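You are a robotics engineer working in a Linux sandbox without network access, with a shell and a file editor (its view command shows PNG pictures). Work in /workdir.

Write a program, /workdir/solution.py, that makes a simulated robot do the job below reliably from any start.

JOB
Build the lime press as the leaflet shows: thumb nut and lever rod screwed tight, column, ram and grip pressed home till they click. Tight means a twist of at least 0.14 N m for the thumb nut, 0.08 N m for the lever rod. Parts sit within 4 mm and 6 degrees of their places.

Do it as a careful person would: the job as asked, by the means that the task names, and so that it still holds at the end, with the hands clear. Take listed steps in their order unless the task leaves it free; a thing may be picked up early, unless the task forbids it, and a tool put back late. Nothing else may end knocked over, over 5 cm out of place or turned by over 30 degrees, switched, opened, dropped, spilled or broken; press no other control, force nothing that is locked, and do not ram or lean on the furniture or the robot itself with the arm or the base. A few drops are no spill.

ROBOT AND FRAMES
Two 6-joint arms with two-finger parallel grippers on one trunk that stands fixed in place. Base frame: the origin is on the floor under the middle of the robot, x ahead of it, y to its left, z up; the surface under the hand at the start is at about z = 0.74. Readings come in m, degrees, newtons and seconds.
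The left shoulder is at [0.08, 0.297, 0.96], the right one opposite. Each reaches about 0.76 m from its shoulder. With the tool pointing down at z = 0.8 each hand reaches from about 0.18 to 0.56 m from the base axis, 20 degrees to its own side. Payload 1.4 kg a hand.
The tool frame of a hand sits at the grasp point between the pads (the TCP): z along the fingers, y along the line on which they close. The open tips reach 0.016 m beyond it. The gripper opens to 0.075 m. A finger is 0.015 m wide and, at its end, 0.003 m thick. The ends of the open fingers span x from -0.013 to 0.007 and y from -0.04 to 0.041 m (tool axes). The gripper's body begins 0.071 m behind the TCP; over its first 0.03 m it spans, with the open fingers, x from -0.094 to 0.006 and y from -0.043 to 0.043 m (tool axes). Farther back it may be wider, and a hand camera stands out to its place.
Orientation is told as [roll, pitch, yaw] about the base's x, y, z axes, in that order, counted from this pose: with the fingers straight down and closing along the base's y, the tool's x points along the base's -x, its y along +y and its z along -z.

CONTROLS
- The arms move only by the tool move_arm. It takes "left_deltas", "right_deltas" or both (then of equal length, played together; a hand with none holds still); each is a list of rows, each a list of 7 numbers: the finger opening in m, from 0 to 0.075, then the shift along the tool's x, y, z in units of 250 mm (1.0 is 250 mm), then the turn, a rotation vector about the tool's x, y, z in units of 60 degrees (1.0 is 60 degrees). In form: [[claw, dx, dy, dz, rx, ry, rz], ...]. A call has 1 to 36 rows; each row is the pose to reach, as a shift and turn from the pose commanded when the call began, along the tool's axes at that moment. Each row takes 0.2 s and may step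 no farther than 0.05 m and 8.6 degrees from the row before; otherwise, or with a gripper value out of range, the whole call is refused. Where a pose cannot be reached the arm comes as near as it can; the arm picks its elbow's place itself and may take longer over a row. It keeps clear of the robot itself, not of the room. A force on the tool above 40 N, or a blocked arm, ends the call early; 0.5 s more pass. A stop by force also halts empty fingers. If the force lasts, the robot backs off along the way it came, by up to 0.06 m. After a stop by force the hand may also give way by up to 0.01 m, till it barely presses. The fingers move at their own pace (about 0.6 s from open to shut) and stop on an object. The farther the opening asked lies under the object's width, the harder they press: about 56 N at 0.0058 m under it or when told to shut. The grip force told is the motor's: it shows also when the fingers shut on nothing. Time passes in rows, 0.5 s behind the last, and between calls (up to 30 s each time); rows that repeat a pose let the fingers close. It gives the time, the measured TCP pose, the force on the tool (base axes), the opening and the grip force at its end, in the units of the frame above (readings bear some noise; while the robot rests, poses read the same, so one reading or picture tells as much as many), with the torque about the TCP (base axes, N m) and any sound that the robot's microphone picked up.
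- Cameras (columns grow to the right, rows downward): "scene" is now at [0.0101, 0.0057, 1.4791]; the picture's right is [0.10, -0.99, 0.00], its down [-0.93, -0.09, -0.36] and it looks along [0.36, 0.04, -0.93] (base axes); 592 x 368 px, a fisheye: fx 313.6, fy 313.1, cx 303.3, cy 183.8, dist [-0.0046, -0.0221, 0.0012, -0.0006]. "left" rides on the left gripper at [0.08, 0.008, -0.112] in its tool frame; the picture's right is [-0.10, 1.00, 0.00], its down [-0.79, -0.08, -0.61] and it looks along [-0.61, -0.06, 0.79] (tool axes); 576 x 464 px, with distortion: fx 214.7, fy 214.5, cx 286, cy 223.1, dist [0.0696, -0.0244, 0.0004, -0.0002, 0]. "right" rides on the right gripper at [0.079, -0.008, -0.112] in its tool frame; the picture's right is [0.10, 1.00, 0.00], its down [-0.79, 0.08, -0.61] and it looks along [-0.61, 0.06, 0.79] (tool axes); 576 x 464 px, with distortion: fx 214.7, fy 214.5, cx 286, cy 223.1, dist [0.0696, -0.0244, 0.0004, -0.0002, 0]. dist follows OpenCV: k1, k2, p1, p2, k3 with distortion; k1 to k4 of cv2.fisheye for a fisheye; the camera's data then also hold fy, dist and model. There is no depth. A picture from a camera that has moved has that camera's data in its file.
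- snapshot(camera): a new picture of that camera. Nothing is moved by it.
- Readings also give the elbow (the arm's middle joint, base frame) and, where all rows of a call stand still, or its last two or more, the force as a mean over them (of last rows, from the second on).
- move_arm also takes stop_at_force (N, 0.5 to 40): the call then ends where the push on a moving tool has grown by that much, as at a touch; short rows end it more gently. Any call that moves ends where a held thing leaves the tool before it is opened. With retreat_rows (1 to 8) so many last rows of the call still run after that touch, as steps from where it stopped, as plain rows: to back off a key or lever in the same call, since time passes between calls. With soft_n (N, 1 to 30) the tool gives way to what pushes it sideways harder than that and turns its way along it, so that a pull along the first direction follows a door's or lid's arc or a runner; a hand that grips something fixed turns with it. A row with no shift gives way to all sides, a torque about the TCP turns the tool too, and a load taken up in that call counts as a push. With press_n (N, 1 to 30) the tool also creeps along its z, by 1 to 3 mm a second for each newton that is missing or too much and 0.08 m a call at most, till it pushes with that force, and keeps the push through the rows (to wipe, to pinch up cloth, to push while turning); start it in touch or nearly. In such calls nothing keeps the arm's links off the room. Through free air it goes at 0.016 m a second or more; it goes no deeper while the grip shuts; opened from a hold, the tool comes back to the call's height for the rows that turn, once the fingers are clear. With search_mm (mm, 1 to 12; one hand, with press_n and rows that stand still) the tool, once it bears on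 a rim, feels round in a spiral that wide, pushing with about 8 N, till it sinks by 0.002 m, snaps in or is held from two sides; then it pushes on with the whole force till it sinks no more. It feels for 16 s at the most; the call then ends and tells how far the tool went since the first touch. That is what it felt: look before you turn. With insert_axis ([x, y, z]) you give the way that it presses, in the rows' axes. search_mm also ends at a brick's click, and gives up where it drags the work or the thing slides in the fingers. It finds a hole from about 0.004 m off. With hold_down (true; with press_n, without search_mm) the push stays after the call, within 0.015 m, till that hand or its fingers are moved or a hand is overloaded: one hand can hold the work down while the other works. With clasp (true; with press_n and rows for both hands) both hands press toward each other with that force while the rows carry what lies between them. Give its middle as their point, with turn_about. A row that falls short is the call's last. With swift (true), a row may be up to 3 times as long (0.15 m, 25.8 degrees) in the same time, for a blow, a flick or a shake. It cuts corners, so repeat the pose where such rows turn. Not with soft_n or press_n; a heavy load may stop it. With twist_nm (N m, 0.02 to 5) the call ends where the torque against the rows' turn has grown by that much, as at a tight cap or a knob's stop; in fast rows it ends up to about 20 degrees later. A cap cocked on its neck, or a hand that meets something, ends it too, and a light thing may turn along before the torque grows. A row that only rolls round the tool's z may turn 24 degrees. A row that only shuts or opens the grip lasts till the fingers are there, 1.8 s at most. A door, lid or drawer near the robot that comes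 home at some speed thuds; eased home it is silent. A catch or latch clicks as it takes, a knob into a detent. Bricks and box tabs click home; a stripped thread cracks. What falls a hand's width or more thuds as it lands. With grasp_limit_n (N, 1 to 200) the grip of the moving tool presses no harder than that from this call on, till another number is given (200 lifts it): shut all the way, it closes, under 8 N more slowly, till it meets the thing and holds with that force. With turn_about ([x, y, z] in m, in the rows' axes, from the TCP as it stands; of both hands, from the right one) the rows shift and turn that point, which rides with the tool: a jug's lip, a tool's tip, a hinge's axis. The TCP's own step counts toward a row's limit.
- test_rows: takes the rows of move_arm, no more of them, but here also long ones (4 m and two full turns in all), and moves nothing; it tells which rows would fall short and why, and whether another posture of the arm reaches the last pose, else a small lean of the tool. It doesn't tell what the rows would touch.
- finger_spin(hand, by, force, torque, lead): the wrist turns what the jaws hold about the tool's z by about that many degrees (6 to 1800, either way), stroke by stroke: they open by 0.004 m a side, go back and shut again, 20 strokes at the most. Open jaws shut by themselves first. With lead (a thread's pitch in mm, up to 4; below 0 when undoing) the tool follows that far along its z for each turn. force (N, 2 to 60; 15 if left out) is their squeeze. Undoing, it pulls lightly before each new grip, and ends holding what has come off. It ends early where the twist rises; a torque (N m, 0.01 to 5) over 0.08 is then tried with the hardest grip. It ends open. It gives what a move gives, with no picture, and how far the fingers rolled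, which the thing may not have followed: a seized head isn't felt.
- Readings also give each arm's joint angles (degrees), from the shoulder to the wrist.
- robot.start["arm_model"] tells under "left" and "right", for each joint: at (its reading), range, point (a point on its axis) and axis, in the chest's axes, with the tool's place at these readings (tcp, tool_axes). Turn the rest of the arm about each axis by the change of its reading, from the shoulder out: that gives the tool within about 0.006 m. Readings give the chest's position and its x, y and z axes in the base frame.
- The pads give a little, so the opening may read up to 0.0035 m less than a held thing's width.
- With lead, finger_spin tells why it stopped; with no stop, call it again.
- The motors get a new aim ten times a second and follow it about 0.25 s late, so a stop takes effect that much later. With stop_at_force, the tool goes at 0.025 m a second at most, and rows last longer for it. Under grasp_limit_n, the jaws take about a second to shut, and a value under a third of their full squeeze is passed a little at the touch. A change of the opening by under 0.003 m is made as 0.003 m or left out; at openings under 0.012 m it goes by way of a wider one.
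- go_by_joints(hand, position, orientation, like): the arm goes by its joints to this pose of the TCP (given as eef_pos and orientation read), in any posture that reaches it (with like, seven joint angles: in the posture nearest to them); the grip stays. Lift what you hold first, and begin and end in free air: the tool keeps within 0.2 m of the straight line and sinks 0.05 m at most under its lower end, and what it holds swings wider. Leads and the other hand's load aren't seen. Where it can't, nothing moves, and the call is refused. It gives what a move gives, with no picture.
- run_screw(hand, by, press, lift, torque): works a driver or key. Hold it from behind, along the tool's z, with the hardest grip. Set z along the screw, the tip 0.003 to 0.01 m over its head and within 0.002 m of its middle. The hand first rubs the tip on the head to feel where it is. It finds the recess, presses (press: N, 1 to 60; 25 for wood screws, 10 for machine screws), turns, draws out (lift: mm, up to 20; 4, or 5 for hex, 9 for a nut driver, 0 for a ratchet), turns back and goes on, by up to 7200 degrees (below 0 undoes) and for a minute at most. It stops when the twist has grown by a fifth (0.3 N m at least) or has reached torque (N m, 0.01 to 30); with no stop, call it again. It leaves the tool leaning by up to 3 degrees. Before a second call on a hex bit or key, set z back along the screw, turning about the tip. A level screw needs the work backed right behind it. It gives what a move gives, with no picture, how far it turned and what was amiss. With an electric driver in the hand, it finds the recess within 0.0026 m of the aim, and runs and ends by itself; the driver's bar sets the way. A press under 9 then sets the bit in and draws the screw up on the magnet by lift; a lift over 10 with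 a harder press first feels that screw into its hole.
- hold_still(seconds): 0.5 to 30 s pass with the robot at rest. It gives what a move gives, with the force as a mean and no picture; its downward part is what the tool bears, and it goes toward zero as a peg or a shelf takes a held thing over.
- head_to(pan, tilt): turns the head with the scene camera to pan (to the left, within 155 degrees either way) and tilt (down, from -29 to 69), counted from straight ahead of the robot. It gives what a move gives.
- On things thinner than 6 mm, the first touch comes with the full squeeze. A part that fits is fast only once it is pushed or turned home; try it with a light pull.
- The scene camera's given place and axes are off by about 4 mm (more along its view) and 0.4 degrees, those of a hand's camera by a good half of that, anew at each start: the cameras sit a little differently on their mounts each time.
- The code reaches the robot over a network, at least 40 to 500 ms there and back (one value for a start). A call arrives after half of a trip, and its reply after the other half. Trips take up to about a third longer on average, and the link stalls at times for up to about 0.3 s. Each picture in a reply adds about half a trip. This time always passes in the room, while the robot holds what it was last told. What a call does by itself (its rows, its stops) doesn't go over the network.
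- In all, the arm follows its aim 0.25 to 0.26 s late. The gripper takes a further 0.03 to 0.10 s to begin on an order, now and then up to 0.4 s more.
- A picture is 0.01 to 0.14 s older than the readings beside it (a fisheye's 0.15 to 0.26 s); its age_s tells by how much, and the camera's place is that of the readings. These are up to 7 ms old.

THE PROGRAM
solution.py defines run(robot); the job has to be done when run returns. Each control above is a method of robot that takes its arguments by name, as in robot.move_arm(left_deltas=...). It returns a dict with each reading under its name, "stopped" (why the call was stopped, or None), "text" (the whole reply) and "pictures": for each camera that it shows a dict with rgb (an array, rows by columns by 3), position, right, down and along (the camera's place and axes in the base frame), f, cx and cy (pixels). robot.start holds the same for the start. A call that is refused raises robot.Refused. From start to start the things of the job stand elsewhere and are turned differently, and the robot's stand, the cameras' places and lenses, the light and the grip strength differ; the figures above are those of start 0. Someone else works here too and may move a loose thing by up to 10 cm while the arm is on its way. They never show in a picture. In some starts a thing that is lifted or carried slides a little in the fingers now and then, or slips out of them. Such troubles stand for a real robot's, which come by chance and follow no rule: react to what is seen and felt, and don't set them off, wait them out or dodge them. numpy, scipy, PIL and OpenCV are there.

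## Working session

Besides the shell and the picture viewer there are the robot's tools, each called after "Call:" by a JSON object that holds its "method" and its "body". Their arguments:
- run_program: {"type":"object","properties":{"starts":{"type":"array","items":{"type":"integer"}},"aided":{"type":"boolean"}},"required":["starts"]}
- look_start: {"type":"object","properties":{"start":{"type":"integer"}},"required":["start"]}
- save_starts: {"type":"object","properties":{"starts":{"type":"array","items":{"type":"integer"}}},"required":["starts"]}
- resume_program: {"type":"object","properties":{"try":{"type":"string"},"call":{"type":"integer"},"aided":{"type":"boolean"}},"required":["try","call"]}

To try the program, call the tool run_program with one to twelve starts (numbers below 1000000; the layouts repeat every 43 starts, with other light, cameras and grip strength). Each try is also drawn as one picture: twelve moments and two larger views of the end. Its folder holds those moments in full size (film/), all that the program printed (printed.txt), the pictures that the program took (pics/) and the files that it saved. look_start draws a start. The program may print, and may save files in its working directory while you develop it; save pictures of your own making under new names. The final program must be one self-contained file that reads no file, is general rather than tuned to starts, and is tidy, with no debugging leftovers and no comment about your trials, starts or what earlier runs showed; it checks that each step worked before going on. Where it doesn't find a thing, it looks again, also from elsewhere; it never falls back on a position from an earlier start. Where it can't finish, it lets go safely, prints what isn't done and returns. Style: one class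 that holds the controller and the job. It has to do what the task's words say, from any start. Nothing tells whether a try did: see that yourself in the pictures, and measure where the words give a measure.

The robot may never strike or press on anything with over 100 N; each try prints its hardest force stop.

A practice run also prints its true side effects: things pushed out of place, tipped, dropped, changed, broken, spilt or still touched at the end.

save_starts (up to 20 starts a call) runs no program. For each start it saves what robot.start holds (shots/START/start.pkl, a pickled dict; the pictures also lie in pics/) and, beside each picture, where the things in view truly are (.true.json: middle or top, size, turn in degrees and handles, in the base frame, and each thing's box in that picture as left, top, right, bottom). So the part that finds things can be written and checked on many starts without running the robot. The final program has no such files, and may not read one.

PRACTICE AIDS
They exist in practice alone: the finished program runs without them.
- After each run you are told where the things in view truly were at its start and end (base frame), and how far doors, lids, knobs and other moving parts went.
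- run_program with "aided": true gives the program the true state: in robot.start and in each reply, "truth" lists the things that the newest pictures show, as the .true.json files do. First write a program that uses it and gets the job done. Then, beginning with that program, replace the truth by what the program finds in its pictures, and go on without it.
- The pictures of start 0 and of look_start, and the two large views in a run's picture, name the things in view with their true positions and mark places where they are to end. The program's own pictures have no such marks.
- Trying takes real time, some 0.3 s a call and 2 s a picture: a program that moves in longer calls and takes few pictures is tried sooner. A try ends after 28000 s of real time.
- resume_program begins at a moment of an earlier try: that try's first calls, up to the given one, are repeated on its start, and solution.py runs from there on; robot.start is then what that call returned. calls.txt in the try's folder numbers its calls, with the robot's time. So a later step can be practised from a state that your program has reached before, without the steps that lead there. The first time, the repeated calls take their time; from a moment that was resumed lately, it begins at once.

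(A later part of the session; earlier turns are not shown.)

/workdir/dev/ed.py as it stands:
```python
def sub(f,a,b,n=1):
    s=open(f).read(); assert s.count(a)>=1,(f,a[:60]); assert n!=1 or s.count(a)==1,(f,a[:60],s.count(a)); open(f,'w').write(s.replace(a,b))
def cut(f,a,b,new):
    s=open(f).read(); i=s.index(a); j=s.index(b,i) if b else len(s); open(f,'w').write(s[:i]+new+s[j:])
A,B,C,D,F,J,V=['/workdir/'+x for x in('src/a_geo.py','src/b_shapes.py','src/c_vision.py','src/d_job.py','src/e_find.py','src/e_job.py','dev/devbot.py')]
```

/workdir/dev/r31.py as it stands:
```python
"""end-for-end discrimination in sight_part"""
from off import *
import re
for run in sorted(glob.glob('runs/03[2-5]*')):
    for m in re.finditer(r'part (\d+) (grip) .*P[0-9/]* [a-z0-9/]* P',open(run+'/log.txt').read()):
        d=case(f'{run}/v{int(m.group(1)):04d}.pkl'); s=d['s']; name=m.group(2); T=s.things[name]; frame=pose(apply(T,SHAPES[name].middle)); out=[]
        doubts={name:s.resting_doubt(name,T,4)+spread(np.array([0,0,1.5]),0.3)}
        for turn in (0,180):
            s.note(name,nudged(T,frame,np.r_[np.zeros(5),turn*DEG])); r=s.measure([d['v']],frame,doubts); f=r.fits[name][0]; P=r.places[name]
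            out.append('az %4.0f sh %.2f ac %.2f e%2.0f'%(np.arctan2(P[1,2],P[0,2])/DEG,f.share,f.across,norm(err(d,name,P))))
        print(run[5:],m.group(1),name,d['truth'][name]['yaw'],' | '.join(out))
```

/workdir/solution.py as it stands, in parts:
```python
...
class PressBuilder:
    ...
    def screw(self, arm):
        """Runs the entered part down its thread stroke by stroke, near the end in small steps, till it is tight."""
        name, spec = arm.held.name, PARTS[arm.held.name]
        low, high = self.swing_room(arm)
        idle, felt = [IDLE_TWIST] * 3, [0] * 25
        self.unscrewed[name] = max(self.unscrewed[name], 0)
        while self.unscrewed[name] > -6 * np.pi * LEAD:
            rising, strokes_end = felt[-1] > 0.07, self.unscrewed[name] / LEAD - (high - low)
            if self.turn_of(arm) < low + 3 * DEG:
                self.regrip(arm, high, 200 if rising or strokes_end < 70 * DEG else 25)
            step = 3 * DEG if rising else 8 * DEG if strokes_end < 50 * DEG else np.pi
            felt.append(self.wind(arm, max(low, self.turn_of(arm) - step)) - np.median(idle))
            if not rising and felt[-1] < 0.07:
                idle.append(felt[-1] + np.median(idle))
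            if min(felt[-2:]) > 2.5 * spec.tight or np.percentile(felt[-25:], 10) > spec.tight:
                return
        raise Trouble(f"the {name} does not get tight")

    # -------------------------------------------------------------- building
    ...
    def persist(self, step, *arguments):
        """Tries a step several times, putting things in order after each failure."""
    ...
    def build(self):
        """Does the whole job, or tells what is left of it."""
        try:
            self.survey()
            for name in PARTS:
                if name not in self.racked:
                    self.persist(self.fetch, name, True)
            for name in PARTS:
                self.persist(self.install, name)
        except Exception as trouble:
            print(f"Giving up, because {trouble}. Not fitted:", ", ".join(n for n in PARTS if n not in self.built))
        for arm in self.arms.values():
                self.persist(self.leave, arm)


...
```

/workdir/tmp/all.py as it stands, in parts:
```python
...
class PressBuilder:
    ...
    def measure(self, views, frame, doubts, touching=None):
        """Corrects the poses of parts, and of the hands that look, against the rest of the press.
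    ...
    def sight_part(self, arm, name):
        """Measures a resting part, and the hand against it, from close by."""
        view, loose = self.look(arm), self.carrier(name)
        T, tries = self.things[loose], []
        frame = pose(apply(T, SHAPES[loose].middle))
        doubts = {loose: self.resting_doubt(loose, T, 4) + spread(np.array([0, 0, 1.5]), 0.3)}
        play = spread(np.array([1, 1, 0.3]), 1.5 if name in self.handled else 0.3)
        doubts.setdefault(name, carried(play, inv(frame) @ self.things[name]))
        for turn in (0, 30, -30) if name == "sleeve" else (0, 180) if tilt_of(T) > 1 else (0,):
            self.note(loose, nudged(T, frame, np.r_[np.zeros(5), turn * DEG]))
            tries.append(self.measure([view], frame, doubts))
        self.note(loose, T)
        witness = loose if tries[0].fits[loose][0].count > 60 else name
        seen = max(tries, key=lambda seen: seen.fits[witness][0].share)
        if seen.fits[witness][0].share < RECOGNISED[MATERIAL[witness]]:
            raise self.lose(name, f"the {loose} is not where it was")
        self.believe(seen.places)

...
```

```bash
cd /workdir && export OMP_NUM_THREADS=1 OPENBLAS_NUM_THREADS=1; timeout 500 python3 dev/r31.py 2>&1 | tail -70
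```

```text
032_start130 603 grip 33.0 az -147 sh 0.84 ac 0.84 e 1 | az   33 sh 0.45 ac 0.60 e 1
032_start130 627 grip -9.0 az   89 sh 0.82 ac 0.78 e 2 | az  -89 sh 0.55 ac 0.66 e 2
032_start131 680 grip -137.0 az   42 sh 0.80 ac 0.79 e 2 | az -134 sh 0.56 ac 0.64 e 3
032_start132 692 grip 95.0 az  -85 sh 0.83 ac 0.79 e 1 | az   93 sh 0.48 ac 0.63 e 1
032_start133 637 grip -7.0 az  173 sh 0.71 ac 0.52 e 2 | az   -4 sh 0.42 ac 0.51 e 3
032_start140 681 grip 179.0 az   -1 sh 0.74 ac 0.69 e 1 | az -179 sh 0.38 ac 0.47 e 3
032_start140 698 grip -177.0 az   91 sh 0.83 ac 0.81 e 1 | az  -92 sh 0.54 ac 0.59 e 2
032_start146 648 grip 48.0 az   51 sh 0.41 ac 0.40 e 1 | az -132 sh 0.75 ac 0.67 e 2
032_start146 650 grip 48.0 az -132 sh 0.63 ac 0.52 e 2 | az   52 sh 0.44 ac 0.46 e 3
032_start147 710 grip 66.0 az -113 sh 0.72 ac 0.56 e 2 | az   66 sh 0.40 ac 0.50 e 1
032_start86 942 grip -2.0 az   90 sh 0.33 ac 0.17 e24 | az  -94 sh 0.30 ac 0.14 e24
032_start86 957 grip -2.0 az   87 sh 0.76 ac 0.64 e 1 | az  -95 sh 0.45 ac 0.51 e 3
032_start98 640 grip -101.0 az   80 sh 0.71 ac 0.58 e 1 | az  -98 sh 0.45 ac 0.45 e 2
032_start99 758 grip -105.0 az   76 sh 0.76 ac 0.65 e 2 | az -106 sh 0.40 ac 0.56 e 3
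032_start99 780 grip -171.0 az   91 sh 0.83 ac 0.78 e 2 | az  -92 sh 0.58 ac 0.69 e 3
033_start129 1052 grip 18.0 az   93 sh 0.14 ac 0.02 e88 | az  -87 sh 0.10 ac 0.02 e88
033_start129 1065 grip 20.0 az  103 sh 0.68 ac 0.46 e 1 | az  -74 sh 0.45 ac 0.49 e 3
033_start129 1081 grip 20.0 az  103 sh 0.84 ac 0.80 e 1 | az  -80 sh 0.52 ac 0.60 e 2
033_start129 1102 grip 20.0 az  103 sh 0.67 ac 0.45 e 1 | az  -81 sh 0.45 ac 0.48 e 4
033_start134 1029 grip 33.0 az -148 sh 0.59 ac 0.45 e 1 | az   36 sh 0.43 ac 0.52 e 4
033_start134 1059 grip 128.0 az -143 sh 0.62 ac 0.42 e 1 | az   32 sh 0.45 ac 0.50 e 4
033_start134 1087 grip -179.0 az  -91 sh 0.83 ac 0.81 e 1 | az   90 sh 0.48 ac 0.63 e 2
033_start134 1111 grip 180.0 az  -92 sh 0.81 ac 0.74 e 1 | az   91 sh 0.55 ac 0.63 e 2
033_start136 512 grip 163.0 az  -17 sh 0.70 ac 0.58 e 1 | az  160 sh 0.46 ac 0.42 e 1
033_start136 534 grip 78.0 az  -11 sh 0.73 ac 0.61 e 1 | az  167 sh 0.43 ac 0.53 e 3
033_start138 318 grip 129.0 az -136 sh 0.71 ac 0.66 e 3 | az   42 sh 0.46 ac 0.49 e 3
033_start138 339 grip 126.0 az -137 sh 0.70 ac 0.63 e 4 | az   46 sh 0.40 ac 0.37 e 2
033_start138 361 grip -9.0 az   90 sh 0.81 ac 0.79 e 3 | az  -94 sh 0.54 ac 0.61 e 3
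033_start139 933 grip -23.0 az  156 sh 0.76 ac 0.65 e 2 | az  -21 sh 0.41 ac 0.36 e 2
033_start139 957 grip 30.0 az  121 sh 0.77 ac 0.74 e 2 | az  -56 sh 0.58 ac 0.68 e 3
033_start141 964 grip -100.0 az   80 sh 0.77 ac 0.67 e 1 | az  -99 sh 0.47 ac 0.65 e 1
033_start141 990 grip -18.0 az   80 sh 0.77 ac 0.67 e 1 | az -100 sh 0.45 ac 0.59 e 2
033_start143 862 grip 11.0 az -168 sh 0.80 ac 0.78 e 1 | az   14 sh 0.50 ac 0.63 e 2
033_start144 976 grip 13.0 az -168 sh 0.77 ac 0.70 e 2 | az   16 sh 0.43 ac 0.33 e 2
033_start144 998 grip -8.0 az   90 sh 0.79 ac 0.76 e 2 | az  -94 sh 0.55 ac 0.64 e 3
033_start145 916 grip 175.0 az  -94 sh 0.84 ac 0.84 e 1 | az   89 sh 0.58 ac 0.64 e 2
033_start145 918 grip 175.0 az  -94 sh 0.81 ac 0.79 e 1 | az   83 sh 0.54 ac 0.62 e 1
033_start145 941 grip 176.0 az  -92 sh 0.83 ac 0.79 e 1 | az   85 sh 0.57 ac 0.66 e 2
033_start145 964 grip 175.0 az  -94 sh 0.84 ac 0.79 e 1 | az   89 sh 0.55 ac 0.64 e 1
AttributeError: 'NoneType' object has no attribute 'conjugate'

The above exception was the direct cause of the following exception:

Traceback (most recent call last):
  File "/workdir/dev/r31.py", line 10, in <module>
    out.append('az %4.0f sh %.2f ac %.2f e%2.0f'%(np.arctan2(P[1,2],P[0,2])/DEG,f.share,f.across,norm(err(d,name,P))))
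                                                                                                 ~~~~^^^^^^^^^^^^^^^
  File "/workdir/tmp/all.py", line 88, in norm
    return np.linalg.norm(v, axis=-1)
           ~~~~~~~~~~~~~~^^^^^^^^^^^^
TypeError: loop of ufunc does not support argument 0 of type NoneType which has no callable conjugate method
```

```bash
cd /workdir/dev && cat > e46.py <<'EOF'
from ed import *
sub(F,'''            tries.append(self.measure([view], frame, doubts))
''','''            tries.append(self.measure([view], frame, doubts))
            tries[-1].odds = -0.08 * (turn == 180)
''')
sub(F,"seen = max(tries, key=lambda seen: seen.fits[witness][0].share)","seen = max(tries, key=lambda seen: seen.fits[witness][0].share + seen.odds)")
EOF
python3 e46.py && cd .. && cat src/b_shapes.py
```

```text
# ------------------------------------------------------------------ shapes
# An edge is sampled as rows of point and direction. A solid is a box or a cone:
# (is round, x, y, half length, half width, bottom, top, narrowing per height).

def line(a, b):
    a, b = np.array(a, float), np.array(b, float)
    count = max(2, int(norm(b - a) / 2) - 1)
    steps = np.arange(1, count + 1)[:, None] / (count + 1)
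    return np.hstack([a + steps * (b - a), np.tile((b - a) / norm(b - a), (count, 1))])


def circle(r, z, x=0, y=0, first=0, last=360):
    count = max(4, int((last - first) * DEG * r / 2))
    a = (first + (last - first) * (np.arange(count) + 0.5) / count) * DEG
    return np.stack([x + r * np.cos(a), y + r * np.sin(a), z + 0 * a, -np.sin(a), np.cos(a), 0 * a], 1)


def rectangle(hx, hy, z, x=0, y=0, r=0):
    edges = [line((x + s * (hx - r), y + s * hy, z), (x - s * (hx - r), y + s * hy, z)) for s in (1, -1)]
    edges += [line((x + s * hx, y - s * (hy - r), z), (x + s * hx, y + s * (hy - r), z)) for s in (1, -1)]
    if r:
        edges += [circle(r, z, x + a * (hx - r), y + b * (hy - r), 90 * k, 90 * k + 90)
                  for k, (a, b) in enumerate(((1, 1), (-1, 1), (-1, -1), (1, -1)))]
    return np.vstack(edges)


def square(half, z, x=0, y=0):
    return rectangle(half, half, z, x, y)


def corners(half, z0, z1, x=0, top=None):
    top = top or half
    return np.vstack([line((x + a * half, b * half, z0), (x + a * top, b * top, z1))
                      for a in (-1, 1) for b in (-1, 1)])


def box(hx, hy, z0, z1, x=0, y=0, taper=0):
    return (0, x, y, hx, hy, z0, z1, taper / (z1 - z0))


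def cone(r0, r1, z0, z1, x=0, y=0):
    return (1, x, y, r0, r0, z0, z1, (r0 - r1) / (z1 - z0))


def turned(*profile):
    """Cones along a profile of (radius, height)."""
    return [cone(r0, r1, z0, z1) for (r0, z0), (r1, z1) in zip(profile, profile[1:]) if z1 > z0]


def shape(solids, edges=(), fillet=None):
    """A fillet is (centre line, radius) of a rounded upper edge, which shows only as an outline."""
    solids = np.array(solids, float) * [1, MM, MM, MM, MM, MM, MM, 1]
    low = np.c_[solids[:, 1:3] - solids[:, 3:5], solids[:, 5]].min(0)
    high = np.c_[solids[:, 1:3] + solids[:, 3:5], solids[:, 6]].max(0)
    return Record(solids=solids, edges=np.vstack([np.zeros((0, 6)), *edges]) * [MM, MM, MM, 1, 1, 1], fillet=fillet,
                  middle=(low + high) / 2, size=high - low, skin=skin(solids), hulls=[skin([s]) for s in solids])


def skin(solids):
    """Points on the surface of solids."""
    points = []
    for is_round, x, y, hx, hy, z0, z1, taper in solids:
        for z in np.linspace(z0, z1, 2 + int((z1 - z0) / 0.02)):
            less = taper * (z - z0)
            count = 8 + 8 * int(max(hx, hy) / 0.016)
            a = np.arange(count) * 2 * np.pi / count
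            ring = np.c_[np.cos(a), np.sin(a)]
            ring = ring if is_round else ring / np.abs(ring).max(1)[:, None]
            points.append(np.c_[ring * (hx - less, hy - less) + (x, y), np.full(count, z)])
    return np.vstack(points)


def distance(solids, points):
    """Distance of points from the nearest solid, negative inside."""
    is_round, x, y, hx, hy, z0, z1, taper = solids.T
    dx, dy, z = np.abs(points[..., :1] - x), np.abs(points[..., 1:2] - y), points[..., 2:]
    less = taper * (np.clip(z, z0, z1) - z0)
    a = np.where(is_round, np.hypot(dx, dy), dx) - hx + less
    b = np.where(is_round, -1, dy - hy + less)
    c = np.maximum(z0 - z, z - z1)
    outside = np.sqrt(np.maximum(a, 0) ** 2 + np.maximum(b, 0) ** 2 + np.maximum(c, 0) ** 2)
    return (outside + np.minimum(np.maximum(np.maximum(a, b), c), 0)).min(-1)


def least_gap(centres, radii, bodies):
    """The distance, up to 5 cm, of each row of balls from the nearest of the (shape, pose) bodies."""
    gaps = np.full(centres.shape[:2], 0.05)
    radii = np.broadcast_to(radii, gaps.shape)
    for form, T in bodies:
        local = apply(inv(T), centres)
        near = norm(np.maximum(np.abs(local - form.middle) - form.size / 2, 0)) - radii < 0.05
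        if near.any():
            gaps[near] = np.minimum(gaps[near], distance(form.solids, local[near]) - radii[near])
    return gaps.min(1)


def hidden(solids, points, eye, grow=-0.25 * MM):
    """Which points have a solid between them and the eye."""
    ray = eye - points + 1e-12
    result = np.zeros(len(points), bool)
    for is_round, x, y, hx, hy, z0, z1, taper in solids:
        a, b = (z0 - grow - points[:, 2]) / ray[:, 2], (z1 + grow - points[:, 2]) / ray[:, 2]
        enter, leave = np.maximum(np.minimum(a, b), 0), np.minimum(np.maximum(a, b), 1)
        px, py = points[:, 0] - x, points[:, 1] - y
        less, rate = taper * (points[:, 2] - z0) - grow, taper * ray[:, 2]
        if is_round:
            r = hx - less
            A = ray[:, 0] ** 2 + ray[:, 1] ** 2 - rate ** 2 + 1e-15
            B = px * ray[:, 0] + py * ray[:, 1] + r * rate
            t = np.array([enter, leave, np.clip(-B / A, enter, np.maximum(enter, leave))])
            result |= (enter < leave) & (((A * t + 2 * B) * t + px ** 2 + py ** 2 - r ** 2).min(0) < 0)
            continue
        for p, d, half in ((px, ray[:, 0], hx), (-px, -ray[:, 0], hx), (py, ray[:, 1], hy), (-py, -ray[:, 1], hy)):
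            t = (half - less - p) / (d + rate)
            leave = np.where(d + rate > 0, np.minimum(leave, t), leave)
            enter = np.where(d + rate < 0, np.maximum(enter, t), enter)
        result |= enter < leave
    return result


def contours(form, eye):
    """The edges of a shape and its outlines from this eye, without those that it hides itself."""
    edges = [form.edges]
    for is_round, x, y, r, _, z0, z1, taper in form.solids:
        cosine = (r - taper * (eye[2] - z0)) / (np.hypot(eye[0] - x, eye[1] - y) + 1e-9)
        if is_round and abs(cosine) < 1 and z1 - z0 > 2.5 * MM:
            for a in np.arctan2(eye[1] - y, eye[0] - x) + np.array([-1, 1]) * np.arccos(cosine):
                ends = [((x + radius * np.cos(a)) / MM, (y + radius * np.sin(a)) / MM, z / MM)
                        for radius, z in ((r, z0), (r - taper * (z1 - z0), z1))]
                edges.append(line(*ends) * [MM, MM, MM, 1, 1, 1])
    if form.fillet:
        middle, along = form.fillet[0][:, :3] * MM, form.fillet[0][:, 3:]
        normal = np.cross(along, eye - middle)
        normal *= np.sign(normal[:, 2:]) / norm(normal)[:, None]
        outward = (normal * np.cross(along, UP)).sum(1) > 0
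        edges.append(np.hstack([middle + form.fillet[1] * MM * normal, along])[outward])
    edges = np.vstack(edges)
    return edges[~hidden(form.solids, edges[:, :3], eye)]


def laid(form, down):
    """The pose over the origin in which a shape touches the table with this direction of its own downward."""
    T = pose(rot=rotation((0, np.arctan2(norm(down[:2]), -down[2]), 0)))
    T = T @ upright(0, 0, 0, -np.arctan2(down[1], down[0] + 1e-6))
    return shifted(T, [*-apply(T, form.middle)[:2], TABLE - apply(T, form.skin)[:, 2].min()])


def ground(points, bodies):
    """The height of the table, or of the upright (shape, pose) bodies on it, under each point."""
    heights = np.zeros(points.shape[:-1])
    for form, T in bodies:
        is_round, x, y, hx, hy, _, top, _ = form.solids.T
        local = apply(inv(T), points)
        dx, dy = np.abs(local[..., :1] - x), np.abs(local[..., 1:2] - y)
        over = np.where(is_round, np.hypot(dx, dy) < hx, (dx < hx) & (dy < hy))
        heights = np.maximum(heights, (over * top).max(-1))
    return TABLE + heights


def propped(form, T, eye, bodies):
    """A pose in which a shape rests against the bodies and is seen from the eye where T is; None if there is none."""
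    middle = apply(T, form.skin.mean(0))
    tips = Rotation.from_rotvec([(a, b, 0) for a in range(-30, 31, 6) for b in range(-30, 31, 6)], True).as_matrix()
    points = (apply(T, form.skin) - middle) @ tips.transpose(0, 2, 1)
    best = Record(miss=8 * MM, pose=None)
    for height in np.arange(0.004, 0.045, 0.008):
        centre = middle + (eye - middle) * height / (eye - middle)[2]
        if least_gap(centre + points[None, len(tips) // 2], 0, bodies)[0] < 0.015:
            rises = (ground(centre + points, bodies) - (centre + points)[..., 2]).max(1)
            k = np.argmin(rises)
            if abs(rises[k]) < best.miss and height + rises[k] > 3 * MM:
                best = Record(miss=abs(rises[k]), pose=pose(centre + rises[k] * UP, tips[k]) @ pose(-middle) @ T)
    return best.pose


def slants(form, rest, toward):
    """Downward directions of a shape, tilted from one at rest toward another, from which it tips back."""
    axis, apart = np.cross(rest, toward), np.arccos(np.clip(rest @ toward, -1, 1)) / DEG
    downs = {a: rotation(a * DEG * axis / norm(axis)) @ rest for a in range(0, 91, 15)}
    heights = {a: ((form.skin - form.skin.mean(0)) @ down).max() for a, down in downs.items()}
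    return [downs[a] for a in range(0, 76, 15) if apart - a < 115
            and (not a or apart - a > 65 and (a < 20 or heights[a + 15] > heights[a]))]


def resting_poses(form, symmetry):
    """The ways in which a shape can lie on the table over the origin, upright first."""
    faces = ConvexHull(form.skin - form.skin.mean(0)).equations
    stable = faces[(-faces[:, 3:] * faces[:, :3] @ faces[:, :3].T + faces[:, 3]).max(1) < 0.01 * MM]
    downs = [-UP]
    for down in stable[np.argsort(-stable[:, 3]), :3]:
        down = down if symmetry == 1 else np.array([norm(down[:2]), 0, down[2]])
        if all(norm(down - other) > 0.35 for other in downs):
            downs.append(down)
    return [laid(form, down) for down in downs]


SHAPES = {
    "base": shape(
        [box(59, 63, 0, 19), box(83, 39, 0, 19), box(77, 57, 0, 19), box(18.5, 18.5, 20, 47.2, 50, taper=2.7),
         cone(28.4, 28.4, 20, 26.2, -25)],
        [square(18.5, 20, 50), square(15.8, 47.6, 50), square(9.6, 47.3, 50), corners(18.5, 20, 47.6, 50, 15.8),
         circle(28.4, 26.2, -25), circle(25, 26.2, -25), circle(28.4, 20, -25)],
        fillet=(rectangle(80.9, 60.9, 16.5, r=22.5), 3.5)),
    "holder": shape(
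        [box(105, 34, 0, 14), box(14.8, 14.8, 14, 54, -72), cone(22, 22, 14, 36, -6),
         cone(9.7, 9.7, 14, 40, 48), cone(9.7, 9.7, 14, 36, 88)],
        [rectangle(108, 36, 14, r=8), rectangle(108, 36, 0, r=8), square(14.8, 54, -72), square(14.8, 14, -72),
         corners(14.8, 14, 54, -72), circle(22, 14, -6), circle(9.7, 40, 48), circle(9.7, 14, 48),
         circle(9.7, 36, 88), circle(9.7, 14, 88)]),
    "leaflet": shape([box(1, 212, 0, 302), box(30, 212, 30, 302, 30)]),
    "column": shape(
        [box(9, 9, 0, 184), box(13, 13, 72, 80), cone(4, 4, 184, 198)],
        [corners(9, 2, 72), corners(9, 80, 182), square(9, 1), square(13, 72), square(13, 80), corners(13, 72, 80),
         square(9, 183), circle(3.3, 198)]),
    "cup": shape(
        turned((24, 0), (25.7, 54)),
        [circle(25.7, 53.9), circle(24, 0.1)]),
    "ring arm": shape(
        [box(16, 16, 0, 34), box(15, 11, 0, 9, -30), cone(33, 33, 0, 9, -75)],
        [square(16, 34), square(16, 0), square(9.5, 34), corners(16, 0, 34), circle(26.6, 9, -75)]
        + [circle(33, z, -75, 0, 20, 340) for z in (0, 9)]
        + [line((-44, y, z), (-16, y, z)) for y in (-11, 11) for z in (0, 9)]),
    "funnel": shape(
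        turned((4.8, 0), (4.8, 7.2), (25, 17.1), (25, 28), (28.1, 28), (28.1, 40)),
        [circle(27.5, 40), circle(28.1, 28), circle(25, 17.1), circle(4.8, 0)]),
    "strainer": shape(
        turned((21.5, 0), (28.5, 3.5), (28.5, 17), (11, 17), (3, 25.5)),
        [circle(26.3, 17), circle(23.5, 1)]),
    "dome": shape(
        turned((22.8, 0), (23.2, 10), (22.4, 18), (18.6, 24), (13.5, 28.5), (9.4, 28.5), (9.4, 40)),
        [circle(22.8, 0), circle(20.4, 0), circle(9.3, 40), circle(6.4, 40), circle(9.4, 28.6)]),
    "sleeve": shape(
        [box(13, 13, 0, 38)],
        [square(13, 38), square(13, 0), square(10, 38), corners(13, 0, 38)]),
    "gear head": shape(
        [box(15.7, 15.7, 0, 32), box(30, 12.7, 2.3, 31, -45), cone(14, 14, 0, 32, -75),
         box(12, 12, 2.7, 10.2, -40, -26), cone(11, 11, 10.2, 30, -40, -26), box(7, 2, 9, 23, -45, 15)],
        [square(15.7, 32), square(15.7, 0), square(9.3, 32), corners(15.7, 0, 32), circle(5, 31, -75),
         circle(11, 30, -40, -26), circle(4.5, 29, -40, -26), square(12, 2.7, -40, -26), square(12, 10.2, -40, -26)]
        + [circle(14, z, -75, 0, 65, 295) for z in (0, 32)] + [circle(9, 17, -45, 16)[:, [0, 2, 1, 3, 5, 4]]]
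        + [line((-69, y, z), (-16, y, z)) for y in (-12.7, 12.7) for z in (2.3, 31)]),
    "nut": shape(
        turned((9.1, 0), (9.1, 3.6), (13.5, 3.6), (13.5, 14.8), (11.1, 17.4)),
        [circle(4.8, 0), circle(9.1, 0), circle(13.5, 3.6), circle(13.5, 14.8), circle(11.1, 17.4)]),
    "ram": shape(
        turned((4.9, 0), (4.9, 72.2), (8.9, 72.2), (8.9, 83.8), (6.9, 86)),
        [circle(8.9, 72.2), circle(8.9, 83.8), circle(6.9, 86), circle(3.6, 0)]),
    "rod": shape(
        turned((4, 0), (4, 26), (8, 26), (8, 56), (4.8, 56), (4.8, 96), (3.2, 98)),
        [circle(8, 26), circle(8, 56), circle(3.2, 98), circle(3.2, 0)]),
    "grip": shape(
        turned((10.7, 0), (12.3, 49.2), (6.9, 53.9)),
        [circle(10.3, 0), circle(6.9, 53.9)]),
}

# A finger in slices across the tool's z: (z, least x, thickness); its flat side lies at x = 6.
FINGER = np.array([(16, -5, 3.5), (8, -10, 5.2), (0, -17, 6.5), (-10, -26.4, 8.5), (-20, -36, 12.8),
                   (-30, -49, 16.9), (-38, -62, 21), (-45, -110, 25), (-58, -110, 25)]) * MM
# The arm as balls: (joint, place in its frame, radius).
LINK_BALLS = np.array([(1, 0, 0, 200, 45), (2, 0, 0, 0, 52), (2, -45, 0, 50, 48), (2, -55, 0, 100, 45),
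                       (2, -60, 0, 150, 45), (2, -60, 0, 200, 45), (3, 0, 0, 0, 52), (3, 0, 0, 37, 52),
                       (3, -50, 0, 74, 38), (4, 0, 0, 0, 48)])
HAND_BOXES = np.array([[(-96, -44, -100), (6, 44, -64)], [(-75, -31, -195), (-13, 31, -100)]]) * MM


def finger_outline(opening):
    """The fingertips as the hand's own camera sees them, in the tool frame."""
    edges = []
    for side in (-1, 1):
        y = side * opening / 2 / MM
        outer = [(6, y + side * thick, z) for z, _, thick in FINGER[:6] / MM]
        inner = [(least, y + side * max(0, -z) * 0.075, z) for z, least, _ in FINGER[:5] / MM]
        edges += [line(a, b) for path in (outer, inner) for a, b in zip(path, path[1:])]
        edges.append(line((6, y, 17.9), (6, y + 3 * side, 17.9)))
    return shape([box(31, 31, -195, -100, -44)], edges)


def finger_slices(opening):
    """Corner points of both fingers, by finger and slice."""
    return np.array([[[(x, side * (opening / 2 + t), z) for x in (least, 6 * MM) for t in (0, thick)]
                      for z, least, thick in FINGER] for side in (-1, 1)])


@functools.lru_cache(None)
def hand_balls(opening):
    """The hand as balls (x, y, z, radius) in the tool frame."""
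    balls = []
    for side, z in itertools.product((-1, 1), np.r_[15, 10, 5, 0, -6, -12, -19, -26, -33, -40, -51] * MM):
        least, thick = (np.interp(-z, -FINGER[:, 0], FINGER[:, k]) for k in (1, 2))
        r = min(thick / 2, 7 * MM)
        for x in np.linspace(least + r, 6 * MM - r, 2 + int(-least / (r + 8 * MM))):
            balls += [(x, side * (opening / 2 + y), z, r) for y in {r, thick - r}]
    for x, y in itertools.product(np.linspace(-79, -9, 5), np.linspace(-27, 27, 4)):
        balls.append((x * MM, y * MM, -0.081, 0.019))
    balls += [(-0.044, 0, z, 0.034) for z in (-0.11, -0.14, -0.17)]
    balls += [(x, 0, -0.12, 0.008) for x in np.arange(0, 0.07, 0.012)] + [(0.088, 0, -0.12, 0.022)]
    return np.array(balls)


def fits_in_hand(form, tool, opening):
    """Whether the hand, with the tool at this pose in a shape's frame, stays outside it."""
    hand = hand_balls(round(opening, 3))
    return (distance(form.solids, apply(tool, hand[:, :3])) - hand[:, 3]).min() > -0.5 * MM


def is_pinched(form, T, opening):
    """Whether a shape at this pose in the tool frame still lies against the pads."""
    pad = [(x, opening / 2, z) for z in np.arange(-20, 19, 2) * MM
           for x in np.arange(np.interp(-z, -FINGER[:, 0], FINGER[:, 1]), 6.1 * MM, 2 * MM)]
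    return distance(form.solids, apply(inv(T), pad)).min() < 2.5 * MM
```

```bash
cd /workdir/dev && cat > e47.py <<'EOF'
from ed import *
sub(J,'''np.percentile(felt[-25:], 10) > spec.tight:
                return
''','''np.percentile(felt[-25:], 10) > spec.tight:
                print(f"The {name} is tight at {felt[-1]:.2f} N m.")
                return
''')
sub(J,'''                self.persist(self.install, name)
        except''','''                self.persist(self.install, name)
            print("The press is built.")
        except''')
EOF
python3 e47.py && cd .. && cat > dev/final.sh <<'EOF'
#!/bin/bash
cd /workdir; cat src/[a-z]_*.py > solution.py; python3 -m py_compile solution.py
python3 - <<'P'
import ast,re,collections
s=open('solution.py').read(); t=ast.parse(s)
print('lines',s.count('\n'),'longest',max(map(len,s.split('\n'))))
words=collections.Counter(re.findall(r'[A-Za-z_]\w*',s))
names=set()
for n in ast.walk(t):
    if isinstance(n,(ast.FunctionDef,ast.ClassDef)): names.add(n.name)
    if isinstance(n,ast.Name) and isinstance(n.ctx,ast.Store): names.add(n.id)
    if isinstance(n,ast.alias): names.add(n.asname or n.name)
    if isinstance(n,ast.keyword) and n.arg: pass
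print('once',[n for n in names if words[n]<2])
for f in ast.walk(t):
    if isinstance(f,ast.FunctionDef):
        st={n.id for n in ast.walk(f) if isinstance(n,ast.Name) and isinstance(n.ctx,ast.Store)}|{a.arg for a in f.args.args}
        ld={n.id for n in ast.walk(f) if isinstance(n,ast.Name) and isinstance(n.ctx,ast.Load)}
        u=st-ld-{'_','self'}
        if u: print(f.name,'unused',u)
loads={n.id for n in ast.walk(t) if isinstance(n,ast.Name) and isinstance(n.ctx,ast.Load)}|{n.attr for n in ast.walk(t) if isinstance(n,ast.Attribute) and isinstance(n.ctx,ast.Load)}
print('never loaded',[n for n in names if n not in loads])
kw={k.arg for c in ast.walk(t) if isinstance(c,ast.Call) and getattr(c.func,'id','')=='Record' for k in c.keywords if k.arg}|{n.attr for n in ast.walk(t) if isinstance(n,ast.Attribute) and isinstance(n.ctx,ast.Store)}
at={n.attr for n in ast.walk(t) if isinstance(n,ast.Attribute) and isinstance(n.ctx,ast.Load)}
print('fields never read',kw-at)
P
EOF
chmod +x dev/final.sh; dev/final.sh; cp -r src bak/src_036
```

```text
lines 2199 longest 119
once ['__init__', 'run']
never loaded ['_', '__init__', 'run']
fields never read set()
```

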